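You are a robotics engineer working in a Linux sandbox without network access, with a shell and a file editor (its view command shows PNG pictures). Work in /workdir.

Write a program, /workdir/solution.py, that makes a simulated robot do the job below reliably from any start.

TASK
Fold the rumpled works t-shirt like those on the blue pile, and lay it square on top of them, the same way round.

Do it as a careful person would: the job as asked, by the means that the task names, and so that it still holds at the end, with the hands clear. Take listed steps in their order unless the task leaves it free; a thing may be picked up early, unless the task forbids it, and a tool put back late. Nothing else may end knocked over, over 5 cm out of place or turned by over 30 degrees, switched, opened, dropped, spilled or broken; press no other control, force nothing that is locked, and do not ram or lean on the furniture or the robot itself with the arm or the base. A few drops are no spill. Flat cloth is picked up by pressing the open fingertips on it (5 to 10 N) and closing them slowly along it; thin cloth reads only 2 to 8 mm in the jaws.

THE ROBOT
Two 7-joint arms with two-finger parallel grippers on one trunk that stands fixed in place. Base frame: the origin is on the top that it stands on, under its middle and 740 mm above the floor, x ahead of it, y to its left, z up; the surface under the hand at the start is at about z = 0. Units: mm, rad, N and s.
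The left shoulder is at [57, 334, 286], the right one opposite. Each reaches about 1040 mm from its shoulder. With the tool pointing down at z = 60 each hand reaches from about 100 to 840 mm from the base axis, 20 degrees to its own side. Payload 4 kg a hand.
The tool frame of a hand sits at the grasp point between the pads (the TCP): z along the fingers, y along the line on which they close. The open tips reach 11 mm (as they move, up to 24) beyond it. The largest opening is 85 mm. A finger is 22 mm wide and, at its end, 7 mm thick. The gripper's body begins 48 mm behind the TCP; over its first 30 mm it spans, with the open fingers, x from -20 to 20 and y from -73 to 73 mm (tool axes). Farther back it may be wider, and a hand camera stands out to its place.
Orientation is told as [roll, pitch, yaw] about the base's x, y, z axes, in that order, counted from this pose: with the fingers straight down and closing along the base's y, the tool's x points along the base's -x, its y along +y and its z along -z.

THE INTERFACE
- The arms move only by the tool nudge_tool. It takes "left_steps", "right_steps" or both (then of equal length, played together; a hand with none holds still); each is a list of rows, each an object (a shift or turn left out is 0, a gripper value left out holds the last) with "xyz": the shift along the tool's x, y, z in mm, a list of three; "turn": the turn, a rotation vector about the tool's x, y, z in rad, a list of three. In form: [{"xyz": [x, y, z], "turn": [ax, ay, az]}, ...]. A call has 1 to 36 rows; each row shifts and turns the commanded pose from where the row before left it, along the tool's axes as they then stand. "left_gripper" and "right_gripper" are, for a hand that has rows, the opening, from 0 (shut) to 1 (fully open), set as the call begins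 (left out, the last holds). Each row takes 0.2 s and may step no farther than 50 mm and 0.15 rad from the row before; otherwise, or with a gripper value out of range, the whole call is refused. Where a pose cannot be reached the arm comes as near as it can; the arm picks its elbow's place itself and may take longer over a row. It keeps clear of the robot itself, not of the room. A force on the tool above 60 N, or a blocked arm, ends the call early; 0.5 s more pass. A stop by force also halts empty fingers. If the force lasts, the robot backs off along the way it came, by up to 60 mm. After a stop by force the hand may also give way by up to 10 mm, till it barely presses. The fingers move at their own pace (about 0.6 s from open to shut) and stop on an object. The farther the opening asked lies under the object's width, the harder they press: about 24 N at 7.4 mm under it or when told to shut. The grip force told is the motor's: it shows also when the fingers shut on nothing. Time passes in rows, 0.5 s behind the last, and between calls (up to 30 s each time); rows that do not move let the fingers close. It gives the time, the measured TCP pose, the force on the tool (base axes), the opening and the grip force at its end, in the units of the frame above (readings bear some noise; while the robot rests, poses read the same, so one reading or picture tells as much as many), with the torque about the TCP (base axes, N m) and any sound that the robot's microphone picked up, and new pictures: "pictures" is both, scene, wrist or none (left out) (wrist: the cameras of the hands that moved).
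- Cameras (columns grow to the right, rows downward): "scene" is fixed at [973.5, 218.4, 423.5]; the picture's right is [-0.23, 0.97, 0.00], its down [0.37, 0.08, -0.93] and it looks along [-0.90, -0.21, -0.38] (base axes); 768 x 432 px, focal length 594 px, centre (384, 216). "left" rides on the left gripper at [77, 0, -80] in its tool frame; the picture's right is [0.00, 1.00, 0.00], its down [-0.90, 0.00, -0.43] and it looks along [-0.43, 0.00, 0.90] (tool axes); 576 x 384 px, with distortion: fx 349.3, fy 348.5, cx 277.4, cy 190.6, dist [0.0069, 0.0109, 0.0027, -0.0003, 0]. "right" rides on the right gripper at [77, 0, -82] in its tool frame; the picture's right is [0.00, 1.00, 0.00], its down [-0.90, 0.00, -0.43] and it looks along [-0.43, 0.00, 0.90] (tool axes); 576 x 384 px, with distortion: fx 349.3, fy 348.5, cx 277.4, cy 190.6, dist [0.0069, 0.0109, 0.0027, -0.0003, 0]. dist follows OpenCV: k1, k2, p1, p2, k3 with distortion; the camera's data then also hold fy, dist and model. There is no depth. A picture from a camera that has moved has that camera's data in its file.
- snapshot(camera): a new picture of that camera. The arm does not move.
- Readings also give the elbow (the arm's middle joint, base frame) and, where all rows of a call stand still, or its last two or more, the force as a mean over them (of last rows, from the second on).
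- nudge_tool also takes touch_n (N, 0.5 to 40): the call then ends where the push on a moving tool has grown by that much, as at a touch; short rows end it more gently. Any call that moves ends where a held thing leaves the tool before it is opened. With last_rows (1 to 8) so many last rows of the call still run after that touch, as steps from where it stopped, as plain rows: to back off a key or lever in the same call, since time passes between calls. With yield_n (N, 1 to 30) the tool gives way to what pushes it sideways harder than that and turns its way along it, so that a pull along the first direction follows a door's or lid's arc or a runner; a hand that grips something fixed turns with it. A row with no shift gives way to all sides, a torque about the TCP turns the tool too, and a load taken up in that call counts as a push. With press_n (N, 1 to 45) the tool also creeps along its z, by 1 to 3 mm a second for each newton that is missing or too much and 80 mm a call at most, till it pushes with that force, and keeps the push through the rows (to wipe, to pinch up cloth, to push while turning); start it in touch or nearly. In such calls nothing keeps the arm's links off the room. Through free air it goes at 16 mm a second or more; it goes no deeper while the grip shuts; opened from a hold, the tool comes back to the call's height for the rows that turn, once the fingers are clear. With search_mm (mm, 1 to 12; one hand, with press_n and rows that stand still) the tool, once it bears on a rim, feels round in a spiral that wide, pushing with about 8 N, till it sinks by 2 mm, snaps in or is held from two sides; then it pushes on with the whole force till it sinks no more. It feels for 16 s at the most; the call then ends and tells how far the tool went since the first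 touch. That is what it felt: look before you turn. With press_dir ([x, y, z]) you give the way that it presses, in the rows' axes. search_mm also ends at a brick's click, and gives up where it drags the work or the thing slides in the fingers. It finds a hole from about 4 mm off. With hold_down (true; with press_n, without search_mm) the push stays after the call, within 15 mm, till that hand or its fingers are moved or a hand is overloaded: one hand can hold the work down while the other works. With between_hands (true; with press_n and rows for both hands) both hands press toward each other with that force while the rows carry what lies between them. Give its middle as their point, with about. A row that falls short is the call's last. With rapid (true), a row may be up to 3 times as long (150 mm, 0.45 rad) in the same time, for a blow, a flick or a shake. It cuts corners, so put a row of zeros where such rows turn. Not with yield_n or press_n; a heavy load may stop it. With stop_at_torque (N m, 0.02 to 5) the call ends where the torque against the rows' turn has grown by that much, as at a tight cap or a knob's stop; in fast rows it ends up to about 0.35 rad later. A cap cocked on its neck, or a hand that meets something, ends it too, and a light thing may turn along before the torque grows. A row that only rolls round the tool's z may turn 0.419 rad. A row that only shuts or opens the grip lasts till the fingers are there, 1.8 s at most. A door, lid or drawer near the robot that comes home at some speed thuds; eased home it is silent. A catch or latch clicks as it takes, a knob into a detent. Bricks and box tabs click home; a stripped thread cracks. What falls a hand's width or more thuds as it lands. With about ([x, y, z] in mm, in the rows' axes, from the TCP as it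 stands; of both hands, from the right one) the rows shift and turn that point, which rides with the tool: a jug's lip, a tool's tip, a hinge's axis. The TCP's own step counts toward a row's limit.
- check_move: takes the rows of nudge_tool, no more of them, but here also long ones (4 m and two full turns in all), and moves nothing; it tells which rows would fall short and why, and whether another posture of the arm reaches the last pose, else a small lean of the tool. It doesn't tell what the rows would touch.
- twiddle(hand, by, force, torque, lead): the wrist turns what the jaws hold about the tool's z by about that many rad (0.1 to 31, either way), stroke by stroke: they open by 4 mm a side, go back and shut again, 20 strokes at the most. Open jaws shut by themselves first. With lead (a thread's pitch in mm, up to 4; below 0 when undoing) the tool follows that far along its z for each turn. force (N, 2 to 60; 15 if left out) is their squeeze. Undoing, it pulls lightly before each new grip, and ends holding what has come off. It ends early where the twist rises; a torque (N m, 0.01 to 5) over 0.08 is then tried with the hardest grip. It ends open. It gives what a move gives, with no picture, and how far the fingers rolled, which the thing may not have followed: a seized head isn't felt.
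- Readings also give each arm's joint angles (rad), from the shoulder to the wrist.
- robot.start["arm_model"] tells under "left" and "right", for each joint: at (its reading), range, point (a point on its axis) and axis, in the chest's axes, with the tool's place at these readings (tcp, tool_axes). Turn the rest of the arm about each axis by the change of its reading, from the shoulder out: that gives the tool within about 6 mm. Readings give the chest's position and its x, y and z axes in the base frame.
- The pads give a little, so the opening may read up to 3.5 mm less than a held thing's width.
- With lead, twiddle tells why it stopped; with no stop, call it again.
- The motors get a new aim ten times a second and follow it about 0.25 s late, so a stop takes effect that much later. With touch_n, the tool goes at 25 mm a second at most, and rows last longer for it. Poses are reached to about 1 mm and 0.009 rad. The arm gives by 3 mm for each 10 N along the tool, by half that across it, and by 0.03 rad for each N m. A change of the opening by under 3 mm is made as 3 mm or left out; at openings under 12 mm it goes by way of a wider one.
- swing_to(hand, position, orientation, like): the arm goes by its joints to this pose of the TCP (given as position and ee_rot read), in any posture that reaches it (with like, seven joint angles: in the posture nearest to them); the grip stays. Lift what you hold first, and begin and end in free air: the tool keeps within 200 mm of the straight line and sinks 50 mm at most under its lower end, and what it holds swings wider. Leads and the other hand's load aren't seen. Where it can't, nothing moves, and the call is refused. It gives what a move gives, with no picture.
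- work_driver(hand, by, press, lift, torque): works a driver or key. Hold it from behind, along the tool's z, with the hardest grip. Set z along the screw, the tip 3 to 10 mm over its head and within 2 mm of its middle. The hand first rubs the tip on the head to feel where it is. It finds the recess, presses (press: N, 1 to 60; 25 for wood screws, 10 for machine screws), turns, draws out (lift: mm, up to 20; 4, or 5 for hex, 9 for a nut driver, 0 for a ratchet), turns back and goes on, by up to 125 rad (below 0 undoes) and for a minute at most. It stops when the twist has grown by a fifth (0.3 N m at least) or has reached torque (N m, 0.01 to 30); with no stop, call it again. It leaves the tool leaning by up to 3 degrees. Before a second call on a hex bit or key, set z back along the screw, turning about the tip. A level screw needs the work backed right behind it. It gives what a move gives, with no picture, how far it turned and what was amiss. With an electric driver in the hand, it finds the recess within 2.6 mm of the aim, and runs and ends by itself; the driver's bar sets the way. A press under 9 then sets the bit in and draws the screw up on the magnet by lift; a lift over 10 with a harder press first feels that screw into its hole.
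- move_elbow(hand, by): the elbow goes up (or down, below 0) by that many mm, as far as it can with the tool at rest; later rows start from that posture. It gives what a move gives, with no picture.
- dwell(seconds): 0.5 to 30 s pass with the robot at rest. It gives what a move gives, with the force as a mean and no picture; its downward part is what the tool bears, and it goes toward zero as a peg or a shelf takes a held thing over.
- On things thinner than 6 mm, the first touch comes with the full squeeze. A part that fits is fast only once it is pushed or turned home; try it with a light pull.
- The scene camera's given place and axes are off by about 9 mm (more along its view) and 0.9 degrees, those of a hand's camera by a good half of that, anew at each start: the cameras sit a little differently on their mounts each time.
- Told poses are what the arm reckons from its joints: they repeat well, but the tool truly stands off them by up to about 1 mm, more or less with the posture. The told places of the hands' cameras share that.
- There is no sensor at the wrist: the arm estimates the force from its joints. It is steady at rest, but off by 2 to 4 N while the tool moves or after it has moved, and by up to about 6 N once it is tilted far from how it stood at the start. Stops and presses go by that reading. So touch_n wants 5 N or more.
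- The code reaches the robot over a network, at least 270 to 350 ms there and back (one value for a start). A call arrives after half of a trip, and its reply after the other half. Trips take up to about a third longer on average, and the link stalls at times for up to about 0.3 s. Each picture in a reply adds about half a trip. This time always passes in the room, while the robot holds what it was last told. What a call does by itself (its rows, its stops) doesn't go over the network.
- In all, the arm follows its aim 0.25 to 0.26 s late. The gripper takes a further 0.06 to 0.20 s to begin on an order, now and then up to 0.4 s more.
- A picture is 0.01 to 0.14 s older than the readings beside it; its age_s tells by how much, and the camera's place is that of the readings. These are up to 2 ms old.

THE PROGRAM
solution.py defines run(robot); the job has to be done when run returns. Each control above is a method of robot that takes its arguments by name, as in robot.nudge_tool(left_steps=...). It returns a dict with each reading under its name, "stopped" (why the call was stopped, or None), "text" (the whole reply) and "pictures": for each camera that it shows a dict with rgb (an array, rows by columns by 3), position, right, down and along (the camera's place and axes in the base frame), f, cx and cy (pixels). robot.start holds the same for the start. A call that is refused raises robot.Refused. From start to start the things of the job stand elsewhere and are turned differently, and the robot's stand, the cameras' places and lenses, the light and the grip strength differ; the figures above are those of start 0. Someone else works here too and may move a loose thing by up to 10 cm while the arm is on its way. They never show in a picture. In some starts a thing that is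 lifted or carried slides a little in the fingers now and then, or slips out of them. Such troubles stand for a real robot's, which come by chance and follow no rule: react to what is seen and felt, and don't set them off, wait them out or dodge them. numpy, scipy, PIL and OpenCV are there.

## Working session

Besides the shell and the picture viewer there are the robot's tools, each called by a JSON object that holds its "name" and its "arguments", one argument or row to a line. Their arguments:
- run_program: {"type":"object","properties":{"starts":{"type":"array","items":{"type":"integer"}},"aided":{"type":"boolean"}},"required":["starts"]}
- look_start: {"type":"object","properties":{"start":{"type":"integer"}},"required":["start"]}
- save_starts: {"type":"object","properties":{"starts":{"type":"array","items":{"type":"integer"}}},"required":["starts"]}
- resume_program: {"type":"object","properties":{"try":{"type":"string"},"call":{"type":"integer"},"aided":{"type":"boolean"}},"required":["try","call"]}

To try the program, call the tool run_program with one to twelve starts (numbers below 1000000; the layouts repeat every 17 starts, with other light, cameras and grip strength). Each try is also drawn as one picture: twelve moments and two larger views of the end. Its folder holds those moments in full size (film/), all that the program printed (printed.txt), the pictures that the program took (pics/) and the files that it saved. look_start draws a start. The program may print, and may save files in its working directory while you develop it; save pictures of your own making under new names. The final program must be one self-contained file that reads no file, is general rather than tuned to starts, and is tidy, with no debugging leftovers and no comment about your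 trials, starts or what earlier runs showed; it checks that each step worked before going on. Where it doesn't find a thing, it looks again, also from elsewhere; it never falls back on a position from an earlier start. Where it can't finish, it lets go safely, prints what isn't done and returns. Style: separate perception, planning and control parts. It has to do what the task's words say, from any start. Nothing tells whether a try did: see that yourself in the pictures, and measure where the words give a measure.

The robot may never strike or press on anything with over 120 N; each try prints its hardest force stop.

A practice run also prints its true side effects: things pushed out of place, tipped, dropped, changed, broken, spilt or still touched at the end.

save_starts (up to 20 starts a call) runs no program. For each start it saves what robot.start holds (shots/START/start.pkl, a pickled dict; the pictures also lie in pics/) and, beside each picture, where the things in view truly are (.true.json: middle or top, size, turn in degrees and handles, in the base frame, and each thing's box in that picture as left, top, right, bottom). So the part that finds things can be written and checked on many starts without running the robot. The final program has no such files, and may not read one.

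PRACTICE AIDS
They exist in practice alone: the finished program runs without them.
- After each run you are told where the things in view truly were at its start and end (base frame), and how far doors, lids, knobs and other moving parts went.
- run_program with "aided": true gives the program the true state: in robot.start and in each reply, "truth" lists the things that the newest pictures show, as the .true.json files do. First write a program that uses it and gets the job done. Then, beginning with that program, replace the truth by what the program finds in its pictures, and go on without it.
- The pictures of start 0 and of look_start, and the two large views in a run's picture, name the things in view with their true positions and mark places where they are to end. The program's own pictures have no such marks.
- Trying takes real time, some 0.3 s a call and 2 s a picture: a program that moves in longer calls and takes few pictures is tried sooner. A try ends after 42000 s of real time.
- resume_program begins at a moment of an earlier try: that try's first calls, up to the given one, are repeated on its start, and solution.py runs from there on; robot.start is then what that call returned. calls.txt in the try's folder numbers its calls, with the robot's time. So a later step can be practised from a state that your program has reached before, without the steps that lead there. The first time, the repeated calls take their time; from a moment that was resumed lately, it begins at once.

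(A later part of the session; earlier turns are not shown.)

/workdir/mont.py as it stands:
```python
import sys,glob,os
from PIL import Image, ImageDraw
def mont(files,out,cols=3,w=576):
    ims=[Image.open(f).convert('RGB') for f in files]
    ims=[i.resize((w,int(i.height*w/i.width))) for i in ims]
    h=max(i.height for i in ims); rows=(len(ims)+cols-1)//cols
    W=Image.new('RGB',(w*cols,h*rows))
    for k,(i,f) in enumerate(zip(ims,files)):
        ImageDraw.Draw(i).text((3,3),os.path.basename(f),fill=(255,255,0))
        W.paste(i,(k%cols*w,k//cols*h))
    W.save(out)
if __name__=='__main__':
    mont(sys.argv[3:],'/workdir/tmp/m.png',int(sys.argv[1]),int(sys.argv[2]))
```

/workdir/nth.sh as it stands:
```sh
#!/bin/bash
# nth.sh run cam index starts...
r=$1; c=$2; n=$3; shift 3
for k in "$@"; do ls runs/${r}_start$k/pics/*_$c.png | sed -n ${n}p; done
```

View /workdir/start0/pics/000_scene.png

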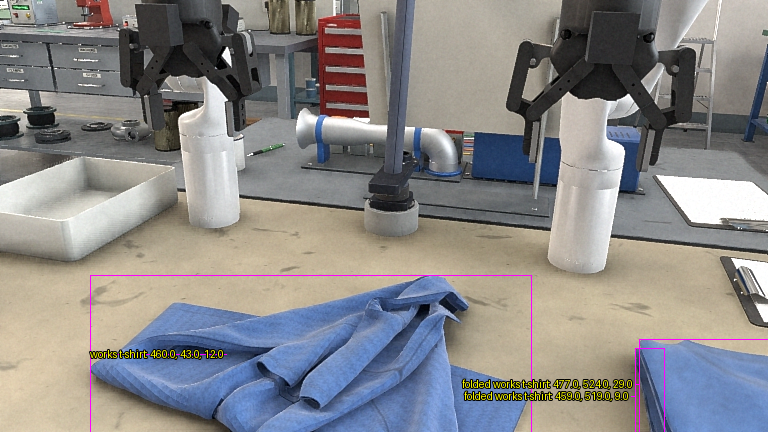

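```bash
cd /workdir && cat runs/014_start0/log.txt | cut -c1-150; ls runs/014_start0/pics/*.png | xargs -n1 basename | tr '\n' ' '
```

```text
layout 0 None
1 survey[0] t=8.1 08:57:32  | l [400, 330, 400] F-1 w85.1 e[86, 339, 706] q-1,0,-1,14,0,15,0 | r [445, -117, 288] F0 w85.1 e[222, -326, 674] q0,4,-6,1
2 survey[0] t=16.0 08:57:54  | l [400, 330, 400] F-1 w85.1 e[86, 339, 706] q-1,0,-1,14,0,15,0 | r [400, -330, 400] F0 w85.1 e[86, -337, 706] q0,0,0,14
3 survey.move[13] t=19.4 08:58:04  | l [400, 325, 364] F2 w85.1 e[124, 329, 702] q1,1,-3,16,4,15,-20 | r [400, -115, 364] F0 w85.1 e[104, -331, 704] q
      cloth [[426, 261, 2], [362, -232, 2], [508, 23, 34], [608, 26, 28]] neck [281.0, 155.0, 2.0] top 49.0 c [460.0, 43.0, 12.0] size None
4 survey.move[13] t=23.2 08:58:16  | l [463, 360, 389] F0 w85.1 e[149, 356, 696] q-2,2,-2,13,0,15,0 | r [463, -80, 390] F0 w85.1 e[191, -236, 674] q6,
      cloth [[426, 261, 2], [362, -232, 2], [508, 23, 34], [608, 26, 28]] neck [281.0, 155.0, 2.0] top 49.0 c [460.0, 43.0, 12.0] size None
5 survey.move[13] t=27.0 08:58:27  | l [399, 395, 364] F-2 w85.1 e[121, 393, 697] q-7,2,-2,15,-3,16,20 | r [400, -46, 364] F0 w85.1 e[170, -127, 638] 
      cloth [[426, 261, 2], [362, -232, 2], [508, 23, 34], [608, 26, 28]] neck [281.0, 155.0, 2.0] top 49.0 c [460.0, 43.0, 12.0] size None
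6 survey.move[12] t=30.6 08:58:38  | l [305, 360, 579] F-3 w85.1 e[-26, 196, 675] q-10,-3,-2,13,-4,18,5 | r [305, -80, 579] F0 w85.1 e[65, -334, 707] 
      cloth [[426, 261, 2], [362, -232, 2], [508, 23, 34], [608, 26, 28]] neck [281.0, 155.0, 2.0] top 49.0 c [460.0, 43.0, 12.0] size None
7 survey.travel[0] t=34.8 08:58:50  | l [343, 522, 564] F-3 w85.1 e[23, 311, 705] q-6,-1,2,12,-3,17,7 | r [305, -80, 579] F0 w85.1 e[65, -333, 707] q1
8 survey.travel.move[2] t=36.1 08:58:54  | l [343, 521, 564] F-3 w85.1 e[23, 310, 705] q-6,-1,2,12,-3,17,7 | r [305, -80, 579] F0 w85.1 e[65, -333, 70
      cloth [[426, 261, 2], [362, -232, 2], [508, 23, 34], [608, 26, 28]] neck [281.0, 155.0, 2.0] top 49.0 c [460.0, 43.0, 12.0] size None
      panel z30 deg 0.8 collar 304 fold 663 len 358 left 653 right 377 w 276 neck 513 logo [546. 516.] full 0.95 True
9 fold_in_half.look.travel[0] t=39.5 08:59:04  | l [343, 523, 564] F-2 w85.1 e[24, 311, 705] q-6,0,2,12,-3,17,7 | r [305, -80, 579] F0 w85.1 e[65, -33
10 fold_in_half.look.travel[0] t=41.0 08:59:08  | l [343, 523, 564] F-2 w85.1 e[24, 311, 705] q-6,0,2,12,-3,17,7 | r [281, 0, 565] F0 w85.1 e[80, -266
11 fold_in_half.look.travel.move[2] t=42.2 08:59:13  | l [343, 523, 564] F-2 w85.1 e[24, 311, 705] q-6,0,2,12,-3,17,7 | r [282, 0, 565] F0 w85.1 e[80,
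      cloth [[426, 261, 2], [362, -232, 2], [508, 23, 34], [608, 26, 28]] neck [281.0, 155.0, 2.0] top 49.0 c [460.0, 43.0, 12.0] size None
      panel z30 deg 0.9 collar 305 fold 663 len 358 left 653 right 377 w 276 neck 512 logo [546.1 516.1] full 0.95 True
12 fold_in_half.look.travel[0] t=43.6 08:59:17  | l [343, 523, 564] F-2 w85.1 e[24, 311, 705] q-6,0,2,12,-3,17,7 | r [282, 0, 565] F0 w85.1 e[80, -267
13 fold_in_half.look.travel[0] t=44.8 08:59:21  | l [343, 522, 564] F-2 w85.1 e[24, 311, 705] q-6,0,2,12,-3,17,7 | r [296, 15, 564] F0 w85.1 e[84, -25
14 fold_in_half.look.travel.move[2] t=46.0 08:59:25  | l [343, 522, 564] F-2 w85.1 e[24, 311, 705] q-6,0,2,12,-3,17,7 | r [295, 15, 564] F0 w85.1 e[83
      cloth [[426, 261, 2], [362, -232, 2], [508, 23, 34], [608, 26, 28]] neck [281.0, 155.0, 2.0] top 49.0 c [460.0, 43.0, 12.0] size None
      panel z30 deg 0.8 collar 304 fold 662 len 358 left 653 right 377 w 276 neck 514 logo [545.5 516.8] full 0.95 True
15 fold_in_half.take.travel[0] t=49.5 08:59:33  | l [343, 523, 564] F-2 w85.1 e[24, 311, 705] q-6,0,2,12,-3,17,7 | r [286, 136, 189] F0 w85.1 e[165, -
16 fold_in_half.take.travel.move[2] t=50.8 08:59:38  | l [343, 523, 564] F-2 w85.1 e[24, 311, 705] q-6,0,2,12,-3,17,7 | r [286, 136, 190] F0 w85.1 e[1
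      cloth [[426, 261, 2], [362, -232, 2], [508, 23, 34], [608, 26, 28]] neck [281.0, 155.0, 2.0] top 49.0 c [460.0, 43.0, 12.0] size None
17 fold_in_half.take.pinch.move[6] t=53.0 09:00:20  | l [343, 522, 564] F-2 w85.1 e[24, 311, 705] q-6,0,2,12,-3,17,7 | r [285, 135, 29] F0 w85.1 e[197
18 fold_in_half.take.pinch[4] t=56.5 09:07:56  | l [343, 522, 564] F-2 w85.1 e[24, 311, 705] q-6,0,2,12,-3,17,7 | r [286, 135, 32] F2 w8.3 e[195, -55,
19 fold_in_half.carry.move[10] t=59.3 09:13:37  | l [343, 522, 564] F-2 w85.1 e[24, 311, 705] q-6,0,2,12,-3,17,7 | r [573, 98, 122] F-1 w8.0 e[340, -1
20 fold_in_half.release[6] t=61.8 09:17:55  | l [343, 522, 564] F-2 w85.1 e[24, 311, 705] q-6,0,2,12,-3,17,7 | r [573, 98, 213] F0 w30.1 e[334, -107, 
21 fold_in_half.look.travel[0] t=62.9 09:19:39  | l [343, 522, 564] F-2 w85.1 e[24, 311, 705] q-6,0,2,12,-3,17,7 | r [573, 98, 213] F0 w30.1 e[334, -1
22 fold_in_half.look.travel[0] t=66.0 09:19:47  | l [343, 524, 564] F0 w85.1 e[24, 311, 705] q-6,0,2,12,-3,17,7 | r [306, 15, 564] F0 w30.1 e[86, -250
23 fold_in_half.look.travel.move[2] t=67.6 09:19:54  | l [343, 524, 564] F0 w85.1 e[24, 311, 705] q-6,0,2,12,-3,17,7 | r [306, 15, 563] F0 w85.1 e[86,
      cloth [[433, 269, 2], [333, -215, 2], [535, 34, 31], [605, 20, 28]] neck [622.0, 135.0, 13.0] top 69.0 c [529.0, 44.0, 19.0] size None
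      panel z30 deg 0.7 collar 304 fold 662 len 358 left 654 right 378 w 276 neck 515 logo [545.1 517.1] full 0.94 True
24 fold_in_half.take.travel[0] t=75.1 09:20:11  | l [343, 524, 564] F0 w85.1 e[24, 311, 705] q-6,0,2,12,-3,17,7 | r [351, -198, 121] F0 w85.1 e[186, -
25 fold_in_half.take.travel[0] t=79.1 09:20:21  | l [443, 247, 121] F0 w85.1 e[240, 302, 665] q1,4,0,19,0,7,15 | r [352, -198, 121] F0 w85.1 e[186, -2
26 fold_in_half.take.travel.move[2] t=80.4 09:20:26  | l [443, 247, 121] F-1 w85.1 e[240, 302, 665] q1,4,0,19,0,7,15 | r [352, -198, 121] F0 w85.1 e[1
      cloth [[433, 269, 2], [333, -215, 2], [535, 34, 31], [605, 20, 28]] neck [622.0, 135.0, 13.0] top 69.0 c [529.0, 44.0, 19.0] size None
27 fold_in_half.take.pinch.move[5] t=82.6 09:21:08  | l [443, 247, 23] F5 w50.9 e[314, 285, 618] q1,6,0,20,0,4,15 | r [352, -198, 22] F5 w50.9 e[276, 
28 fold_in_half.take.pinch[4] t=85.3 09:25:09  | l [446, 246, 27] F7 w3.5 e[312, 285, 620] q1,6,0,20,0,4,15 | r [353, -197, 26] F8 w3.8 e[273, -240, 6
      OFF left [ 2.8 -1.3  3.7] 0.7 deg [442.8 247.  -15.   78.4   0.    0. ]
      OFF right [1.8 0.4 3.1] 0.7 deg [ 351.4 -197.6  -15.   258.4    0.     0. ]
29 fold_in_half.lay.carry.move[25] t=91.1 09:31:12  | l [233, 178, 722] F-1 w3.5 e[-44, 406, 686] q5,-3,-5,9,6,18,7 | r [234, -276, 722] F0 w3.5 e[-12
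      cloth [[251, 190, 706], [252, -287, 706], [306, -288, 167], [306, 164, 160]] neck [253.0, -56.0, 64.0] top 717.0 c [262.0, -53.0, 373.0] size No
30 fold_in_half.lay.carry.move[24] t=97.0 09:36:23  | l [323, 175, 44] F0 w3.5 e[240, 230, 653] q5,5,0,23,0,3,10 | r [324, -275, 44] F0 w3.5 e[248, -2
      cloth [[321, 190, 22], [323, -287, 21], [445, -286, 1], [433, 145, 1]] neck [260.0, -62.0, 2.0] top 34.0 c [451.0, -56.0, 8.0] size None
31 fold_in_half.lay.release[6] t=99.8 09:38:47  | l [313, 176, 133] F0 w30.4 e[152, 282, 694] q5,2,0,22,0,6,9 | r [314, -275, 134] F0 w29.4 e[136, -30
32 turn_first_side.look.travel[0] t=104.0 09:38:57  | l [343, 523, 564] F0 w30.4 e[20, 314, 704] q-5,-1,3,12,-2,17,7 | r [314, -275, 133] F0 w29.4 e[1
33 turn_first_side.look.travel[0] t=112.2 09:39:16  | l [343, 523, 564] F0 w30.4 e[21, 314, 705] q-5,-1,3,12,-2,17,7 | r [285, -50, 564] F0 w29.4 e[70
34 turn_first_side.look.travel.move[2] t=114.1 09:39:22  | l [343, 523, 564] F0 w84.8 e[21, 314, 705] q-5,-1,3,12,-2,17,7 | r [285, -50, 564] F0 w84.8
      cloth [[308, 186, 5], [305, -282, 2], [445, -286, 1], [433, 145, 1]] neck [260.0, -62.0, 2.0] top 33.0 c [451.0, -57.0, 7.0] size None
      panel z30 deg 0.8 collar 304 fold 662 len 358 left 654 right 376 w 278 neck 513 logo [545.6 516.1] full 0.95 True
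      panel z8 deg 0.4 collar 250 fold 607 len 357 left 179 right -296 w 476 neck -60 logo None full 0.85 True
35 turn_first_side.take.travel[0] t=119.7 09:39:35  | l [343, 523, 563] F0 w84.8 e[21, 314, 705] q-5,-1,3,12,-2,17,7 | r [581, -279, 123] F0 w84.8 e[3
36 turn_first_side.take.travel[0] t=126.6 09:39:52  | l [380, -295, 115] F-1 w84.8 e[241, -7, 461] q10,11,0,5,0,14,-11 | r [581, -279, 123] F0 w84.8 e
37 turn_first_side.take.travel.move[2] t=127.9 09:39:57  | l [380, -295, 115] F-1 w84.8 e[241, -7, 462] q10,11,0,5,0,14,-11 | r [581, -279, 123] F0 w8
      cloth [[308, 186, 5], [305, -282, 2], [445, -286, 1], [433, 145, 1]] neck [260.0, -62.0, 2.0] top 33.0 c [451.0, -57.0, 7.0] size None
38 turn_first_side.take.pinch.move[5] t=130.1 09:40:43  | l [381, -296, 18] F3 w81.6 e[250, -23, 413] q10,12,0,5,0,12,-11 | r [582, -279, 26] F6 w50.6
      OFF right [0.9 0.2 3.2] 0.3 deg [ 580.8 -278.8  -15.2  180.4    0.     0. ]
39 turn_first_side.take.pinch[4] t=134.9 09:47:39  | l [382, -298, 30] F5 w5.1 e[249, -21, 420] q10,12,0,5,0,13,-11 | r [583, -278, 30] F8 w4.5 e[370,
      OFF left [ 1.3 -1.8  4.7] 0.4 deg [ 380.4 -295.7  -13.2  180.4    0.     0. ]
      OFF right [2.  0.5 4.9] 0.3 deg [ 580.8 -278.8  -13.2  180.4    0.     0. ]
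40 turn_first_side.lay.carry.move[22] t=140.1 09:54:54  | l [374, 116, 640] F-3 w5.1 e[84, 331, 706] q1,0,0,9,-6,18,-4 | r [571, 63, 632] F-2 w3.8 e[2
      cloth [[327, 72, 163], [319, 149, 596], [416, 94, 594], [421, 93, 48]] neck [297.0, 69.0, 399.0] top 651.0 c [452.0, 89.0, 394.0] size None
41 turn_first_side.lay.carry.move[23] t=145.8 10:01:18  | l [375, 146, 46] F0 w5.1 e[251, 219, 644] q5,5,0,21,0,3,-4 | r [580, 143, 46] F0 w3.5 e[366,
      cloth [[301, -110, 2], [334, 162, 1], [419, 110, 9], [421, 3, 1]] neck [299.0, -71.0, 6.0] top 57.0 c [452.0, -23.0, 15.0] size None
42 turn_first_side.lay.release[6] t=148.4 10:04:38  | l [376, 155, 137] F0 w30.1 e[178, 265, 685] q5,3,0,21,0,6,-4 | r [580, 153, 136] F-1 w29.4 e[360
43 lay_on_pile.look.travel[0] t=153.0 10:05:04  | l [343, 523, 564] F-2 w30.1 e[21, 313, 704] q-5,-1,3,12,-3,17,7 | r [580, 152, 136] F0 w29.4 e[360, 
44 lay_on_pile.look.travel[0] t=156.8 10:05:13  | l [343, 523, 564] F-2 w30.1 e[21, 313, 705] q-5,-1,3,12,-3,17,7 | r [289, -6, 564] F0 w29.4 e[81, -2
45 lay_on_pile.look.travel.move[2] t=158.5 10:05:20  | l [343, 523, 564] F-2 w85.1 e[21, 313, 704] q-5,-1,3,12,-3,17,7 | r [289, -5, 564] F0 w85.1 e[8
      cloth [[301, -111, 2], [332, 160, 1], [421, 108, 9], [422, 3, 1]] neck [299.0, -71.0, 6.0] top 54.0 c [452.0, -22.0, 13.0] size None
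      panel z30 deg 0.7 collar 303 fold 662 len 358 left 654 right 378 w 276 neck 516 logo [545.1 517.2] full 0.95 True
      panel z12 deg 2.7 collar 270 fold 598 len 328 left 156 right -205 w 360 neck -16 logo [503.3 -96.8] full 0.87 True
46 lay_on_pile.take.travel[0] t=164.1 10:05:35  | l [343, 523, 564] F-2 w85.1 e[21, 313, 704] q-5,-1,3,12,-3,17,7 | r [371, -183, 125] F0 w85.1 e[194,
47 lay_on_pile.take.travel[0] t=169.7 10:05:44  | l [570, -159, 124] F0 w85.1 e[335, 67, 466] q7,11,0,5,0,14,-7 | r [371, -182, 125] F0 w85.1 e[194, -
48 lay_on_pile.take.travel.move[2] t=170.9 10:05:48  | l [570, -159, 125] F0 w85.1 e[335, 67, 467] q7,11,0,5,0,14,-7 | r [371, -182, 125] F0 w85.1 e[1
      cloth [[301, -111, 2], [332, 160, 1], [421, 108, 9], [422, 3, 1]] neck [299.0, -71.0, 6.0] top 54.0 c [452.0, -22.0, 13.0] size None
49 lay_on_pile.take.pinch.move[5] t=173.2 10:06:38  | l [572, -161, 31] F8 w57.3 e[351, 53, 412] q7,12,0,5,0,13,-7 | r [371, -181, 28] F9 w57.3 e[276,
      OFF left [ 0.5 -0.8  5.6] 0.3 deg [ 571.3 -160.1  -12.8  182.7    0.     0. ]
50 lay_on_pile.take.pinch[4] t=179.7 10:15:42  | l [574, -162, 35] F7 w6.7 e[352, 53, 409] q7,12,0,5,0,13,-7 | r [372, -181, 31] F8 w6.4 e[274, -232, 
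      OFF left [ 2.2 -1.5  6.6] 0.3 deg [ 571.3 -160.1   -9.6  182.7    0.     0. ]
51 lay_on_pile.lay.carry.move[22] t=184.9 10:21:21  | l [593, 307, 566] F-1 w6.4 e[208, 312, 679] q1,3,1,6,0,17,0 | r [406, 280, 558] F-1 w3.8 e[229, 
      cloth [[361, 270, 468], [386, 283, 179], [464, 356, 129], [462, 259, 361]] neck [350.0, 289.0, 462.0] top 571.0 c [500.0, 313.0, 391.0] size Non
52 lay_on_pile.lay.carry.move[20] t=189.9 10:23:59  | l [607, 432, 89] F0 w6.4 e[368, 279, 568] q1,8,2,14,2,9,-1 | r [402, 424, 86] F1 w3.5 e[244, 4, 
      cloth [[356, 526, 41], [383, 546, 41], [440, 594, 40], [445, 590, 63]] neck [343.0, 529.0, 45.0] top 104.0 c [496.0, 552.0, 60.0] size None
53 lay_on_pile.lay.release[6] t=193.3 10:25:07  | l [607, 422, 179] F0 w30.4 e[332, 282, 603] q1,7,2,13,2,11,0 | r [402, 414, 177] F0 w29.4 e[234, -15
54 inspect.travel[0] t=196.7 10:25:13  | l [607, 422, 179] F0 w30.4 e[332, 282, 603] q1,7,2,13,2,11,0 | r [400, -100, 288] F0 w29.4 e[153, -271, 692] 
55 inspect.travel.move[2] t=197.9 10:25:15  | l [607, 422, 179] F0 w30.4 e[332, 282, 603] q1,7,2,13,2,11,0 | r [400, -100, 288] F0 w29.4 e[154, -270, 
56 inspect.travel[0] t=201.4 10:25:21  | l [343, 523, 563] F0 w30.4 e[23, 311, 705] q-6,-1,2,12,-3,17,7 | r [400, -100, 288] F0 w29.4 e[154, -270, 692
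57 inspect.travel.move[2] t=204.0 10:25:27  | l [344, 523, 564] F0 w85.1 e[23, 312, 705] q-5,-1,2,12,-3,17,7 | r [400, -100, 288] F0 w29.4 e[154, -270
      cloth [[356, 526, 41], [383, 546, 41], [440, 594, 40], [446, 591, 62]] neck [344.0, 532.0, 42.0] top 101.0 c [497.0, 553.0, 58.0] size None
      panel z30 deg -8.8 collar 206 fold 582 len 376 left 760 right 473 w 287 neck 635 logo [468.1 604.8] full 0.88 True
      panel z44 deg -8.8 collar 206 fold 575 len 369 left 757 right 475 w 282 neck 634 logo [463.9 604.6] full 0.88 True
58 travel[0] t=207.0 10:25:32  | l [419, 523, 373] F-1 w85.1 e[45, 327, 706] q-5,0,1,17,-3,10,8 | r [400, -100, 288] F0 w29.4 e[153, -270, 692] q6,2,0
59 travel.move[2] t=208.2 10:25:35  | l [419, 523, 374] F-1 w85.1 e[45, 327, 706] q-5,0,1,17,-3,10,8 | r [400, -100, 288] F0 w29.4 e[154, -270, 692] q
      cloth [[356, 526, 41], [383, 546, 41], [440, 594, 40], [446, 591, 62]] neck [344.0, 532.0, 42.0] top 101.0 c [497.0, 553.0, 58.0] size None
000_left.png 000_right.png 000_scene.png 005_left.png 005_right.png 006_left.png 006_right.png 008_left.png 008_right.png 009_left.png 009_right.png 012_left.png 016_left.png 016_right.png 020_left.png 020_right.png 023_right.png 032_left.png 032_right.png 037_left.png 037_right.png 041_scene.png 042_scene.png 048_left.png 048_right.png 053_left.png 053_right.png 057_scene.png 058_scene.png 063_left.png 063_right.png 067_left.png 067_right.png 071_scene.png 072_scene.png 078_left.png 080_left.png 081_scene.png 
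```

View /workdir/runs/014_start0/film.png

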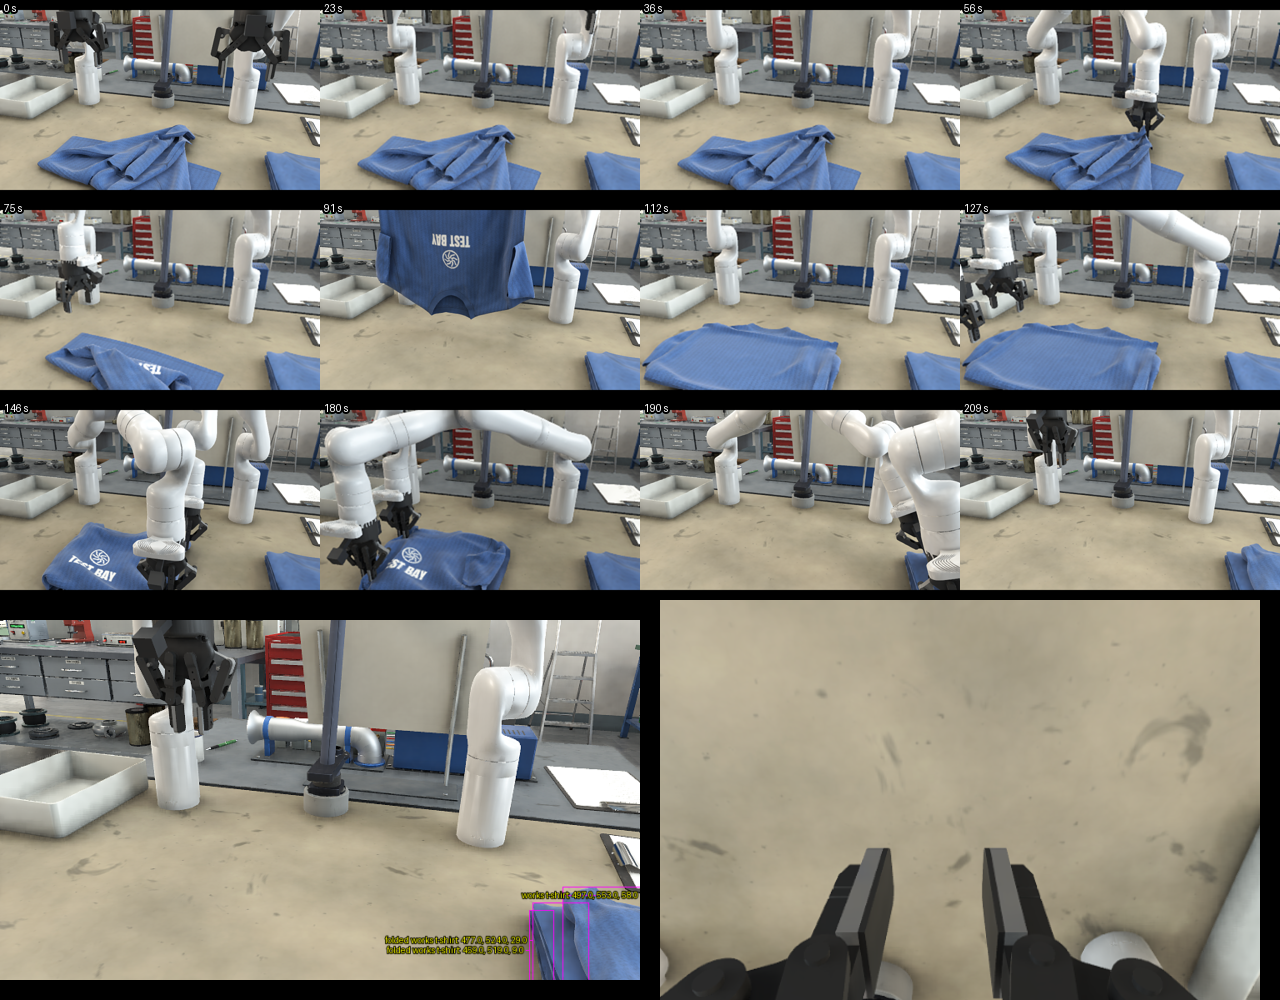

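```bash
cd /workdir && for k in 0 9 13 16; do ls runs/014_start$k/pics/*.png | xargs -n1 basename | tr '\n' ' '; echo; done; 
F=""; for k in 0 9 13 16; do F="$F $(ls runs/014_start$k/pics/*_right.png | tail -4 | head -1) $(ls runs/014_start$k/pics/*_right.png | tail -2 | head -1)"; done; python3 view.py "150,720,-420,260" 1.8 10 4 $F; cp tmp/m.png tmp/a.png
F=""; for k in 0 9 13 16; do F="$F $(ls runs/014_start$k/pics/*_left.png | tail -2 | head -1)"; done; python3 view.py "130,720,200,760" 1.5 45 4 $F; cp tmp/m.png tmp/b.png
```

```text
000_left.png 000_right.png 000_scene.png 005_left.png 005_right.png 006_left.png 006_right.png 008_left.png 008_right.png 009_left.png 009_right.png 012_left.png 016_left.png 016_right.png 020_left.png 020_right.png 023_right.png 032_left.png 032_right.png 037_left.png 037_right.png 041_scene.png 042_scene.png 048_left.png 048_right.png 053_left.png 053_right.png 057_scene.png 058_scene.png 063_left.png 063_right.png 067_left.png 067_right.png 071_scene.png 072_scene.png 078_left.png 080_left.png 081_scene.png 
000_left.png 000_right.png 000_scene.png 005_left.png 005_right.png 006_left.png 006_right.png 008_left.png 008_right.png 009_left.png 009_right.png 012_left.png 017_left.png 017_right.png 020_right.png 029_left.png 029_right.png 033_left.png 033_right.png 037_left.png 037_right.png 042_scene.png 043_scene.png 049_left.png 049_right.png 054_left.png 054_right.png 057_scene.png 058_scene.png 063_left.png 063_right.png 067_left.png 067_right.png 071_scene.png 072_scene.png 078_left.png 080_left.png 081_scene.png 
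000_left.png 000_right.png 000_scene.png 005_left.png 005_right.png 006_left.png 006_right.png 008_left.png 008_right.png 009_left.png 009_right.png 012_left.png 016_left.png 016_right.png 019_right.png 028_left.png 028_right.png 033_left.png 033_right.png 038_scene.png 039_scene.png 045_left.png 045_right.png 050_left.png 050_right.png 054_scene.png 055_scene.png 060_left.png 060_right.png 064_left.png 064_right.png 068_scene.png 069_scene.png 075_left.png 077_left.png 078_scene.png 
000_left.png 000_right.png 000_scene.png 005_left.png 005_right.png 006_left.png 006_right.png 008_left.png 008_right.png 009_left.png 009_right.png 012_left.png 016_left.png 016_right.png 019_right.png 028_left.png 028_right.png 032_left.png 032_right.png 036_left.png 036_right.png 041_scene.png 042_scene.png 048_left.png 048_right.png 053_left.png 053_right.png 057_scene.png 058_scene.png 063_left.png 063_right.png 067_left.png 067_right.png 070_scene.png 071_scene.png 077_left.png 079_left.png 080_scene.png 
```

View /workdir/tmp/a.png

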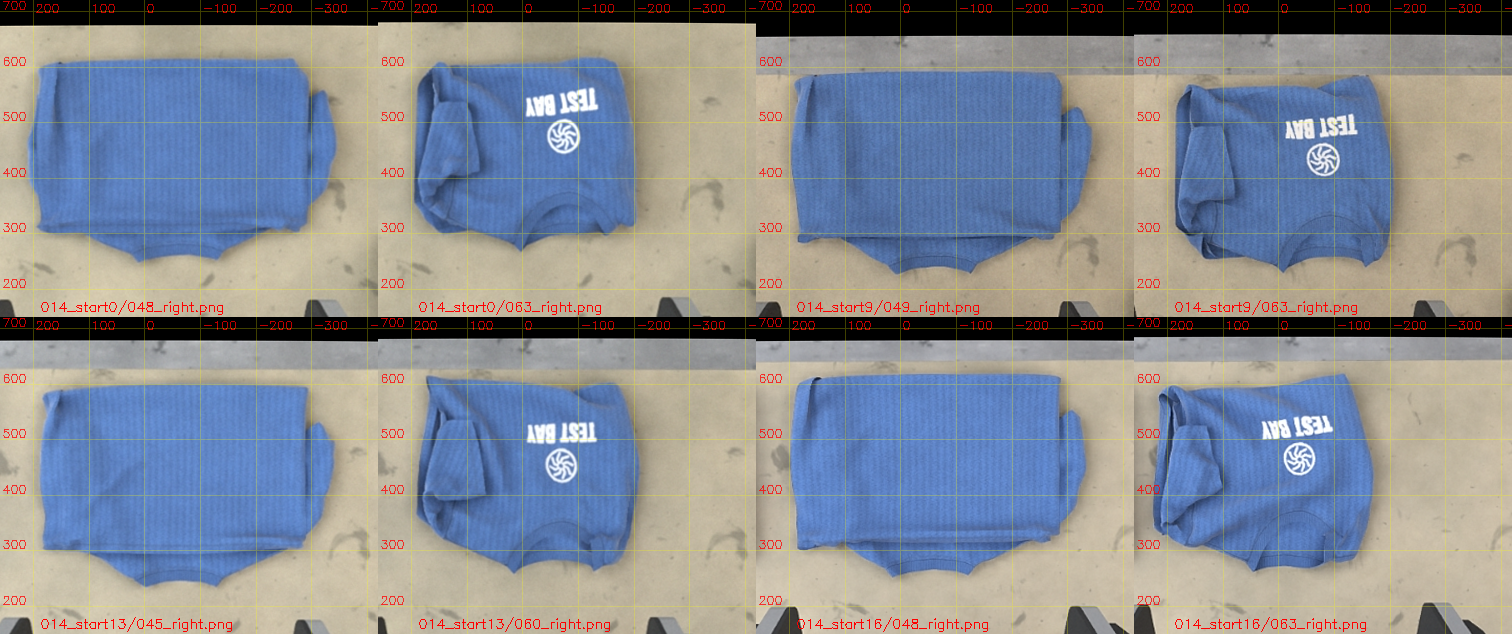

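View /workdir/tmp/b.png

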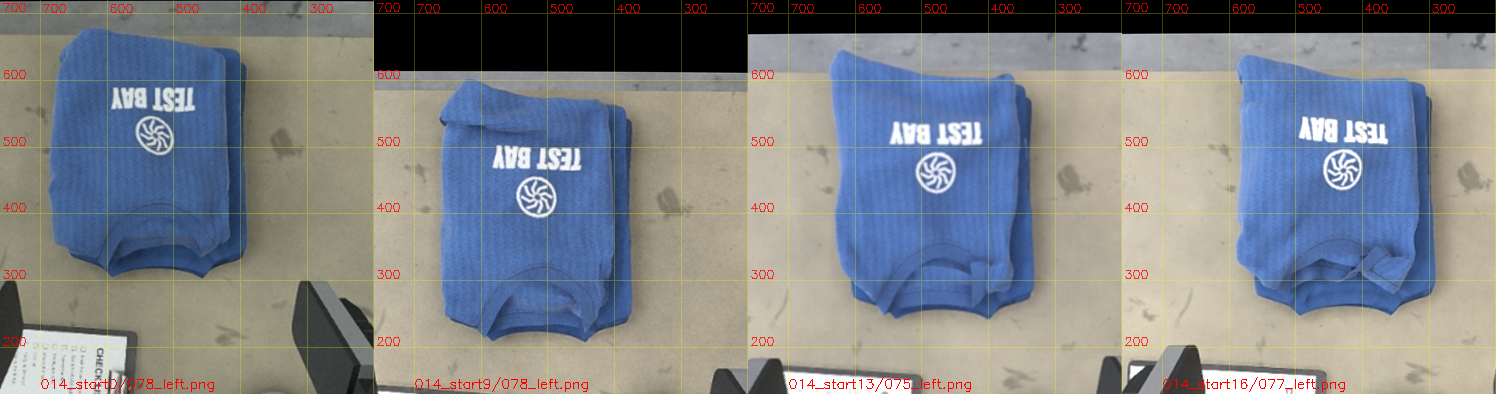

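```bash
cd /workdir && for k in 0 2 3 5 6 8 9 10 11 14 15 16; do echo -n "$k: "; ls runs/009_start$k/pics/*_right.png | xargs -n1 basename | tr '\n' ' '; echo; done; grep -h "look\|flip\|roll" runs/009_start6/log.txt | cut -c1-120
```

```text
0: 000_right.png 005_right.png 006_right.png 008_right.png 014_right.png 015_right.png 021_right.png 023_right.png 024_right.png 028_right.png 030_right.png 031_right.png 036_right.png 037_right.png 039_right.png 041_right.png 046_right.png 047_right.png 049_right.png 
2: 000_right.png 005_right.png 006_right.png 008_right.png 014_right.png 015_right.png 021_right.png 023_right.png 024_right.png 
3: 000_right.png 005_right.png 006_right.png 007_right.png 013_right.png 014_right.png 020_right.png 022_right.png 023_right.png 027_right.png 029_right.png 030_right.png 035_right.png 036_right.png 038_right.png 040_right.png 
5: 000_right.png 005_right.png 006_right.png 007_right.png 013_right.png 014_right.png 020_right.png 022_right.png 023_right.png 028_right.png 030_right.png 031_right.png 035_right.png 036_right.png 038_right.png 040_right.png 044_right.png 045_right.png 047_right.png 
6: 000_right.png 005_right.png 006_right.png 008_right.png 014_right.png 015_right.png 021_right.png 023_right.png 024_right.png 028_right.png 030_right.png 031_right.png 035_right.png 036_right.png 038_right.png 040_right.png 045_right.png 046_right.png 048_right.png 
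8: 000_right.png 005_right.png 006_right.png 007_right.png 013_right.png 014_right.png 020_right.png 022_right.png 023_right.png 027_right.png 029_right.png 030_right.png 034_right.png 035_right.png 037_right.png 039_right.png 044_right.png 045_right.png 047_right.png 
9: 000_right.png 005_right.png 006_right.png 007_right.png 013_right.png 014_right.png 020_right.png 022_right.png 023_right.png 027_right.png 029_right.png 030_right.png 034_right.png 035_right.png 037_right.png 039_right.png 043_right.png 044_right.png 046_right.png 
10: 000_right.png 005_right.png 006_right.png 008_right.png 014_right.png 015_right.png 021_right.png 023_right.png 024_right.png 028_right.png 030_right.png 031_right.png 036_right.png 037_right.png 039_right.png 041_right.png 046_right.png 047_right.png 049_right.png 
11: 000_right.png 005_right.png 006_right.png 007_right.png 013_right.png 014_right.png 020_right.png 022_right.png 023_right.png 028_right.png 030_right.png 031_right.png 036_right.png 037_right.png 039_right.png 041_right.png 045_right.png 046_right.png 048_right.png 
14: 000_right.png 005_right.png 006_right.png 007_right.png 013_right.png 014_right.png 020_right.png 022_right.png 023_right.png 027_right.png 029_right.png 030_right.png 034_right.png 035_right.png 037_right.png 039_right.png 044_right.png 045_right.png 047_right.png 
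15: 000_right.png 005_right.png 006_right.png 008_right.png 014_right.png 015_right.png 021_right.png 023_right.png 024_right.png 028_right.png 030_right.png 031_right.png 035_right.png 036_right.png 038_right.png 040_right.png 044_right.png 045_right.png 047_right.png 
16: 000_right.png 005_right.png 006_right.png 007_right.png 013_right.png 014_right.png 020_right.png 022_right.png 023_right.png 027_right.png 029_right.png 030_right.png 035_right.png 036_right.png 038_right.png 040_right.png 044_right.png 045_right.png 047_right.png 
14 look t=64.2 07:01:09  | l [381, 399, 419] F0 w85.2 g0 | r [280, -60, 580] F2 w85.2 g0
18 flip t=77.7 07:07:41  | l [369, 9, 50] F0 w5.7 g28 | r [583, 10, 53] F4 w3.6 g41
20 look t=85.6 07:10:05  | l [381, 400, 419] F0 w85.2 g0 | r [280, -60, 580] F1 w85.2 g0
21 roll over t=90.1 07:10:13  | l [305, 58, 134] F1 w56.1 g0 | r [583, 63, 137] F0 w56.1 g0
22 roll down t=92.2 07:10:50  | l [305, 56, 26] F8 w56.7 g2 | r [583, 63, 29] F7 w56.4 g1
23 roll grip t=95.0 07:13:50  | l [306, 55, 30] F10 w6.3 g24 | r [584, 63, 33] F6 w6.9 g36
27 look t=112.1 07:23:23  | l [381, 399, 419] F0 w85.2 g0 | r [280, -60, 579] F2 w85.2 g0
```

```bash
cd /workdir && F=""; for k in 0 3 5 6 8 9; do F="$F $(./nth.sh 009 right 8 $k) $(./nth.sh 009 right 11 $k) $(./nth.sh 009 right 15 $k)"; done; python3 view.py "150,720,-420,260" 2.6 10 6 $F; cp tmp/m.png tmp/a.png;  F=""; for k in 10 11 14 15 16; do F="$F $(./nth.sh 009 right 8 $k) $(./nth.sh 009 right 11 $k) $(./nth.sh 009 right 15 $k)"; done; python3 view.py "150,720,-420,260" 2.6 10 6 $F; cp tmp/m.png tmp/b.png
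```

```text
(no output)
```

View /workdir/tmp/a.png

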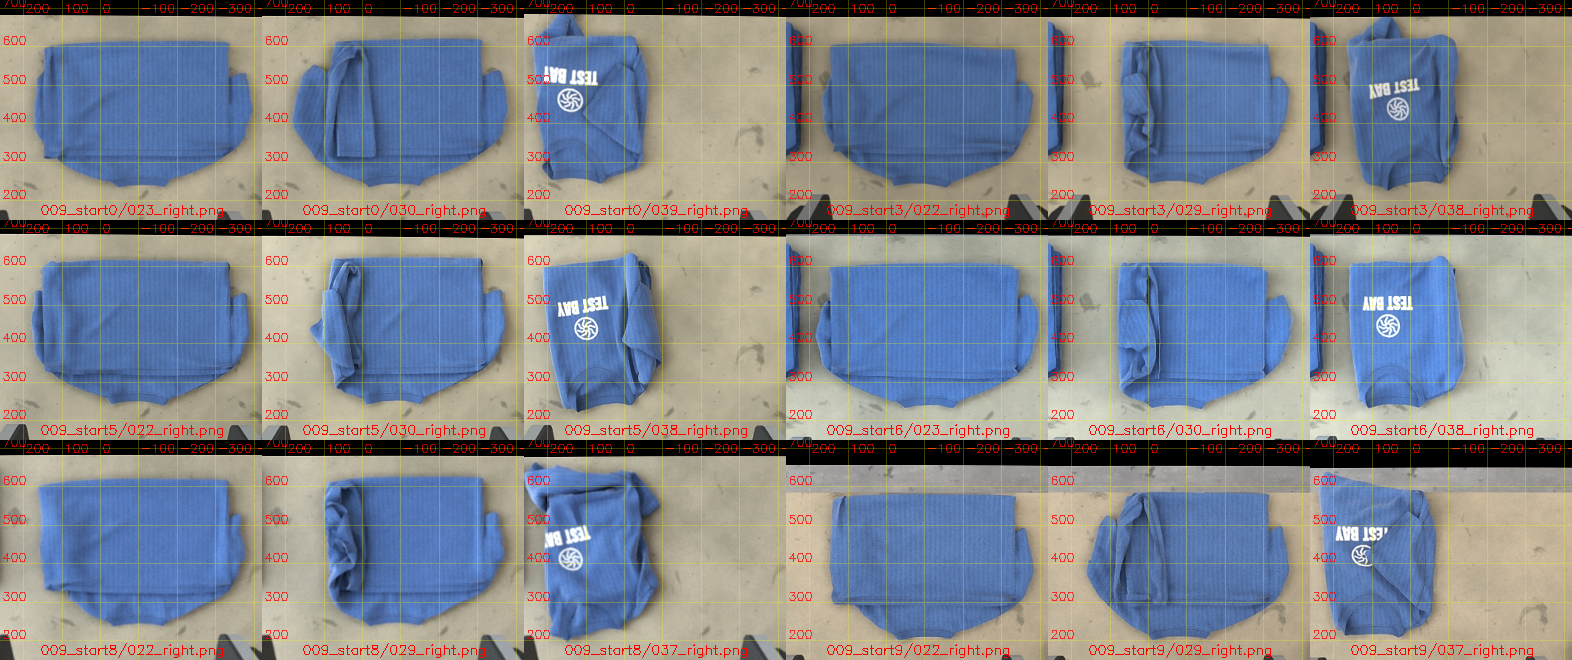

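View /workdir/tmp/b.png

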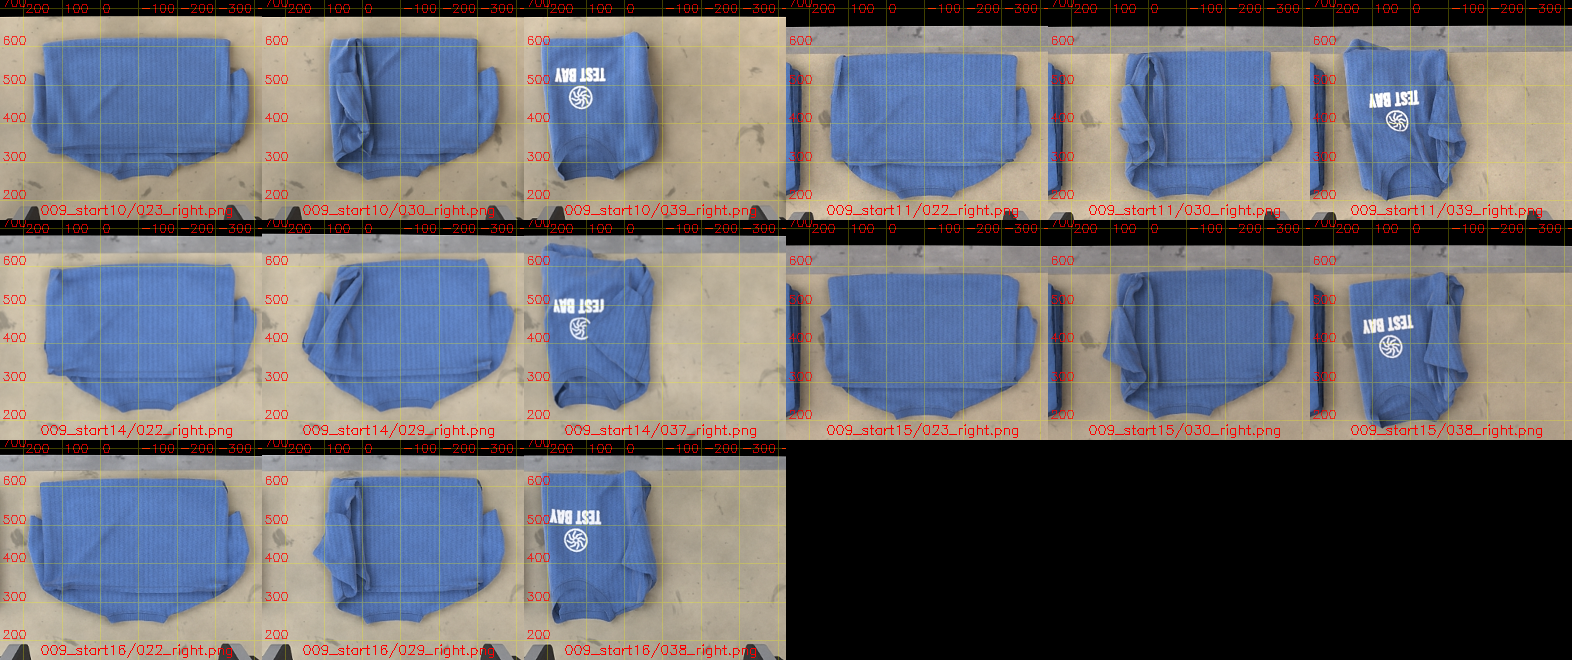

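```bash
cd /workdir && for r in 006_start0 007_start0 008_start0 010_start0 011_start0; do echo "== $r"; cut -c1-90 runs/$r/log.txt 2>/dev/null | grep -v "^ " | awk '{printf "%s ", $2}' ; echo; tail -3 runs/$r/printed.txt | cut -c1-200; done; ls runs/006_start0 runs/007_start0; python3 mont.py 2 760 runs/006_start0/film.png runs/007_start0/film.png runs/008_start0/film.png runs/005_start2/film.png
```

```text
== 006_start0

 t=10.1 wall=05:40:46  | l [450, 237, 27] F[2, -1, 6] w3.8 g5 | r [387, -207, 26] F[-1, 1, 8] w3.8 g8
 t=11.3 wall=05:41:17  | l [448, 238, 76] F[0, -4, -2] w3.8 g6 | r [384, -210, 76] F[-2, 1, 0] w3.8 g8
      cloth [[441, 258, 40], [365, -219, 45], [507, 27, 31], [603, 40, 28]] neck [288.0, 149.0, 2.0] open 0.34 top 66.0
== 007_start0

      cloth [[249, 208, 175], [248, -269, 176], [698, -334, -68], [724, 238, -72]] neck [699.0, -41.0, -183.0] open 0.69 top 187.0
11 release t=39.0 06:04:51  | l [250, 198, 200] F-1 w51.5 g0 | r [249, -256, 201] F1 w50.9 g0
12 look t=42.9 06:05:40  | l [420, 300, 560] F0 w51.5 g0 | r [420, -79, 560] F0 w50.9 g0
== 008_start0

      q [-0.28, -0.16, 0.55, 1.18, -0.24, 1.8, 0.74] [-0.15, 0.52, -1.38, 1.2, 0.52, 1.8, -1.07]
      cloth [[426, 261, 2], [362, -232, 2], [508, 23, 34], [608, 26, 28]] neck [281.0, 155.0, 2.0] open 0.37 top 49.0
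{'name': 'works t-shirt', 'centre': [460.0, 43.0, 12.0], 'corners': [[667.0, 200.0, 1.0], [258.0, 173.0, 5.0], [362.0, -232.0, 2.0], [528.0, -232.0, 4.0]], 'top_z': 49.0, 'own_corners': [[426.0, 261.0
== 010_start0
t=19.3 t=22.9 t=26.4 t=29.9 t=32.6 
[]
== 011_start0
0 [0] [0] move[13] move[13] move[13] move[12] travel.move[7] travel.move[6] travel.move[3] travel.move[5] travel.move[3] Hem(corners={'left': [290. move[10] move[6] [4] move[11] [6] travel.move[11] move[14] travel.move[4] pinch.move[5] pinch[4] move[7] move[7] move[7] move[7] move[6] move[7] move[7] move[6] move[7] move[6] move[5] [6] travel.move[13] travel.move[21] pinch.move[5] pinch[4] move[7] move[7] move[7] move[7] move[3] move[6] move[7] move[6] move[7] move[6] move[5] [6] travel.move[12] travel.move[19] pinch.move[5] pinch[4] move[7] move[7] move[7] move[7] move[3] move[6] move[8] move[11] move[12] move[5] [6] travel.move[13] travel.move[12] 
      OFF left [ 261.9 -111.9 -317.2] 32.0 deg [359.4 522.9 529.4 180.    0.  -25.5]
      OFF right [ -11.8  481.6 -160.9] 26.5 deg [ 400. -100.  350.  180.    0.    0.]
      cloth [[426, 261, 2], [362, -232, 2], [508, 23, 34], [608, 26, 28]] neck [281.0, 155.0, 2.0] top 49.0 c [460.0, 43.0, 12.0] size None
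runs/006_start0:
calls.txt
film
film.png
pics
printed.txt
solution.py

runs/007_start0:
calls.txt
film
film.png
pics
printed.txt
solution.py
```

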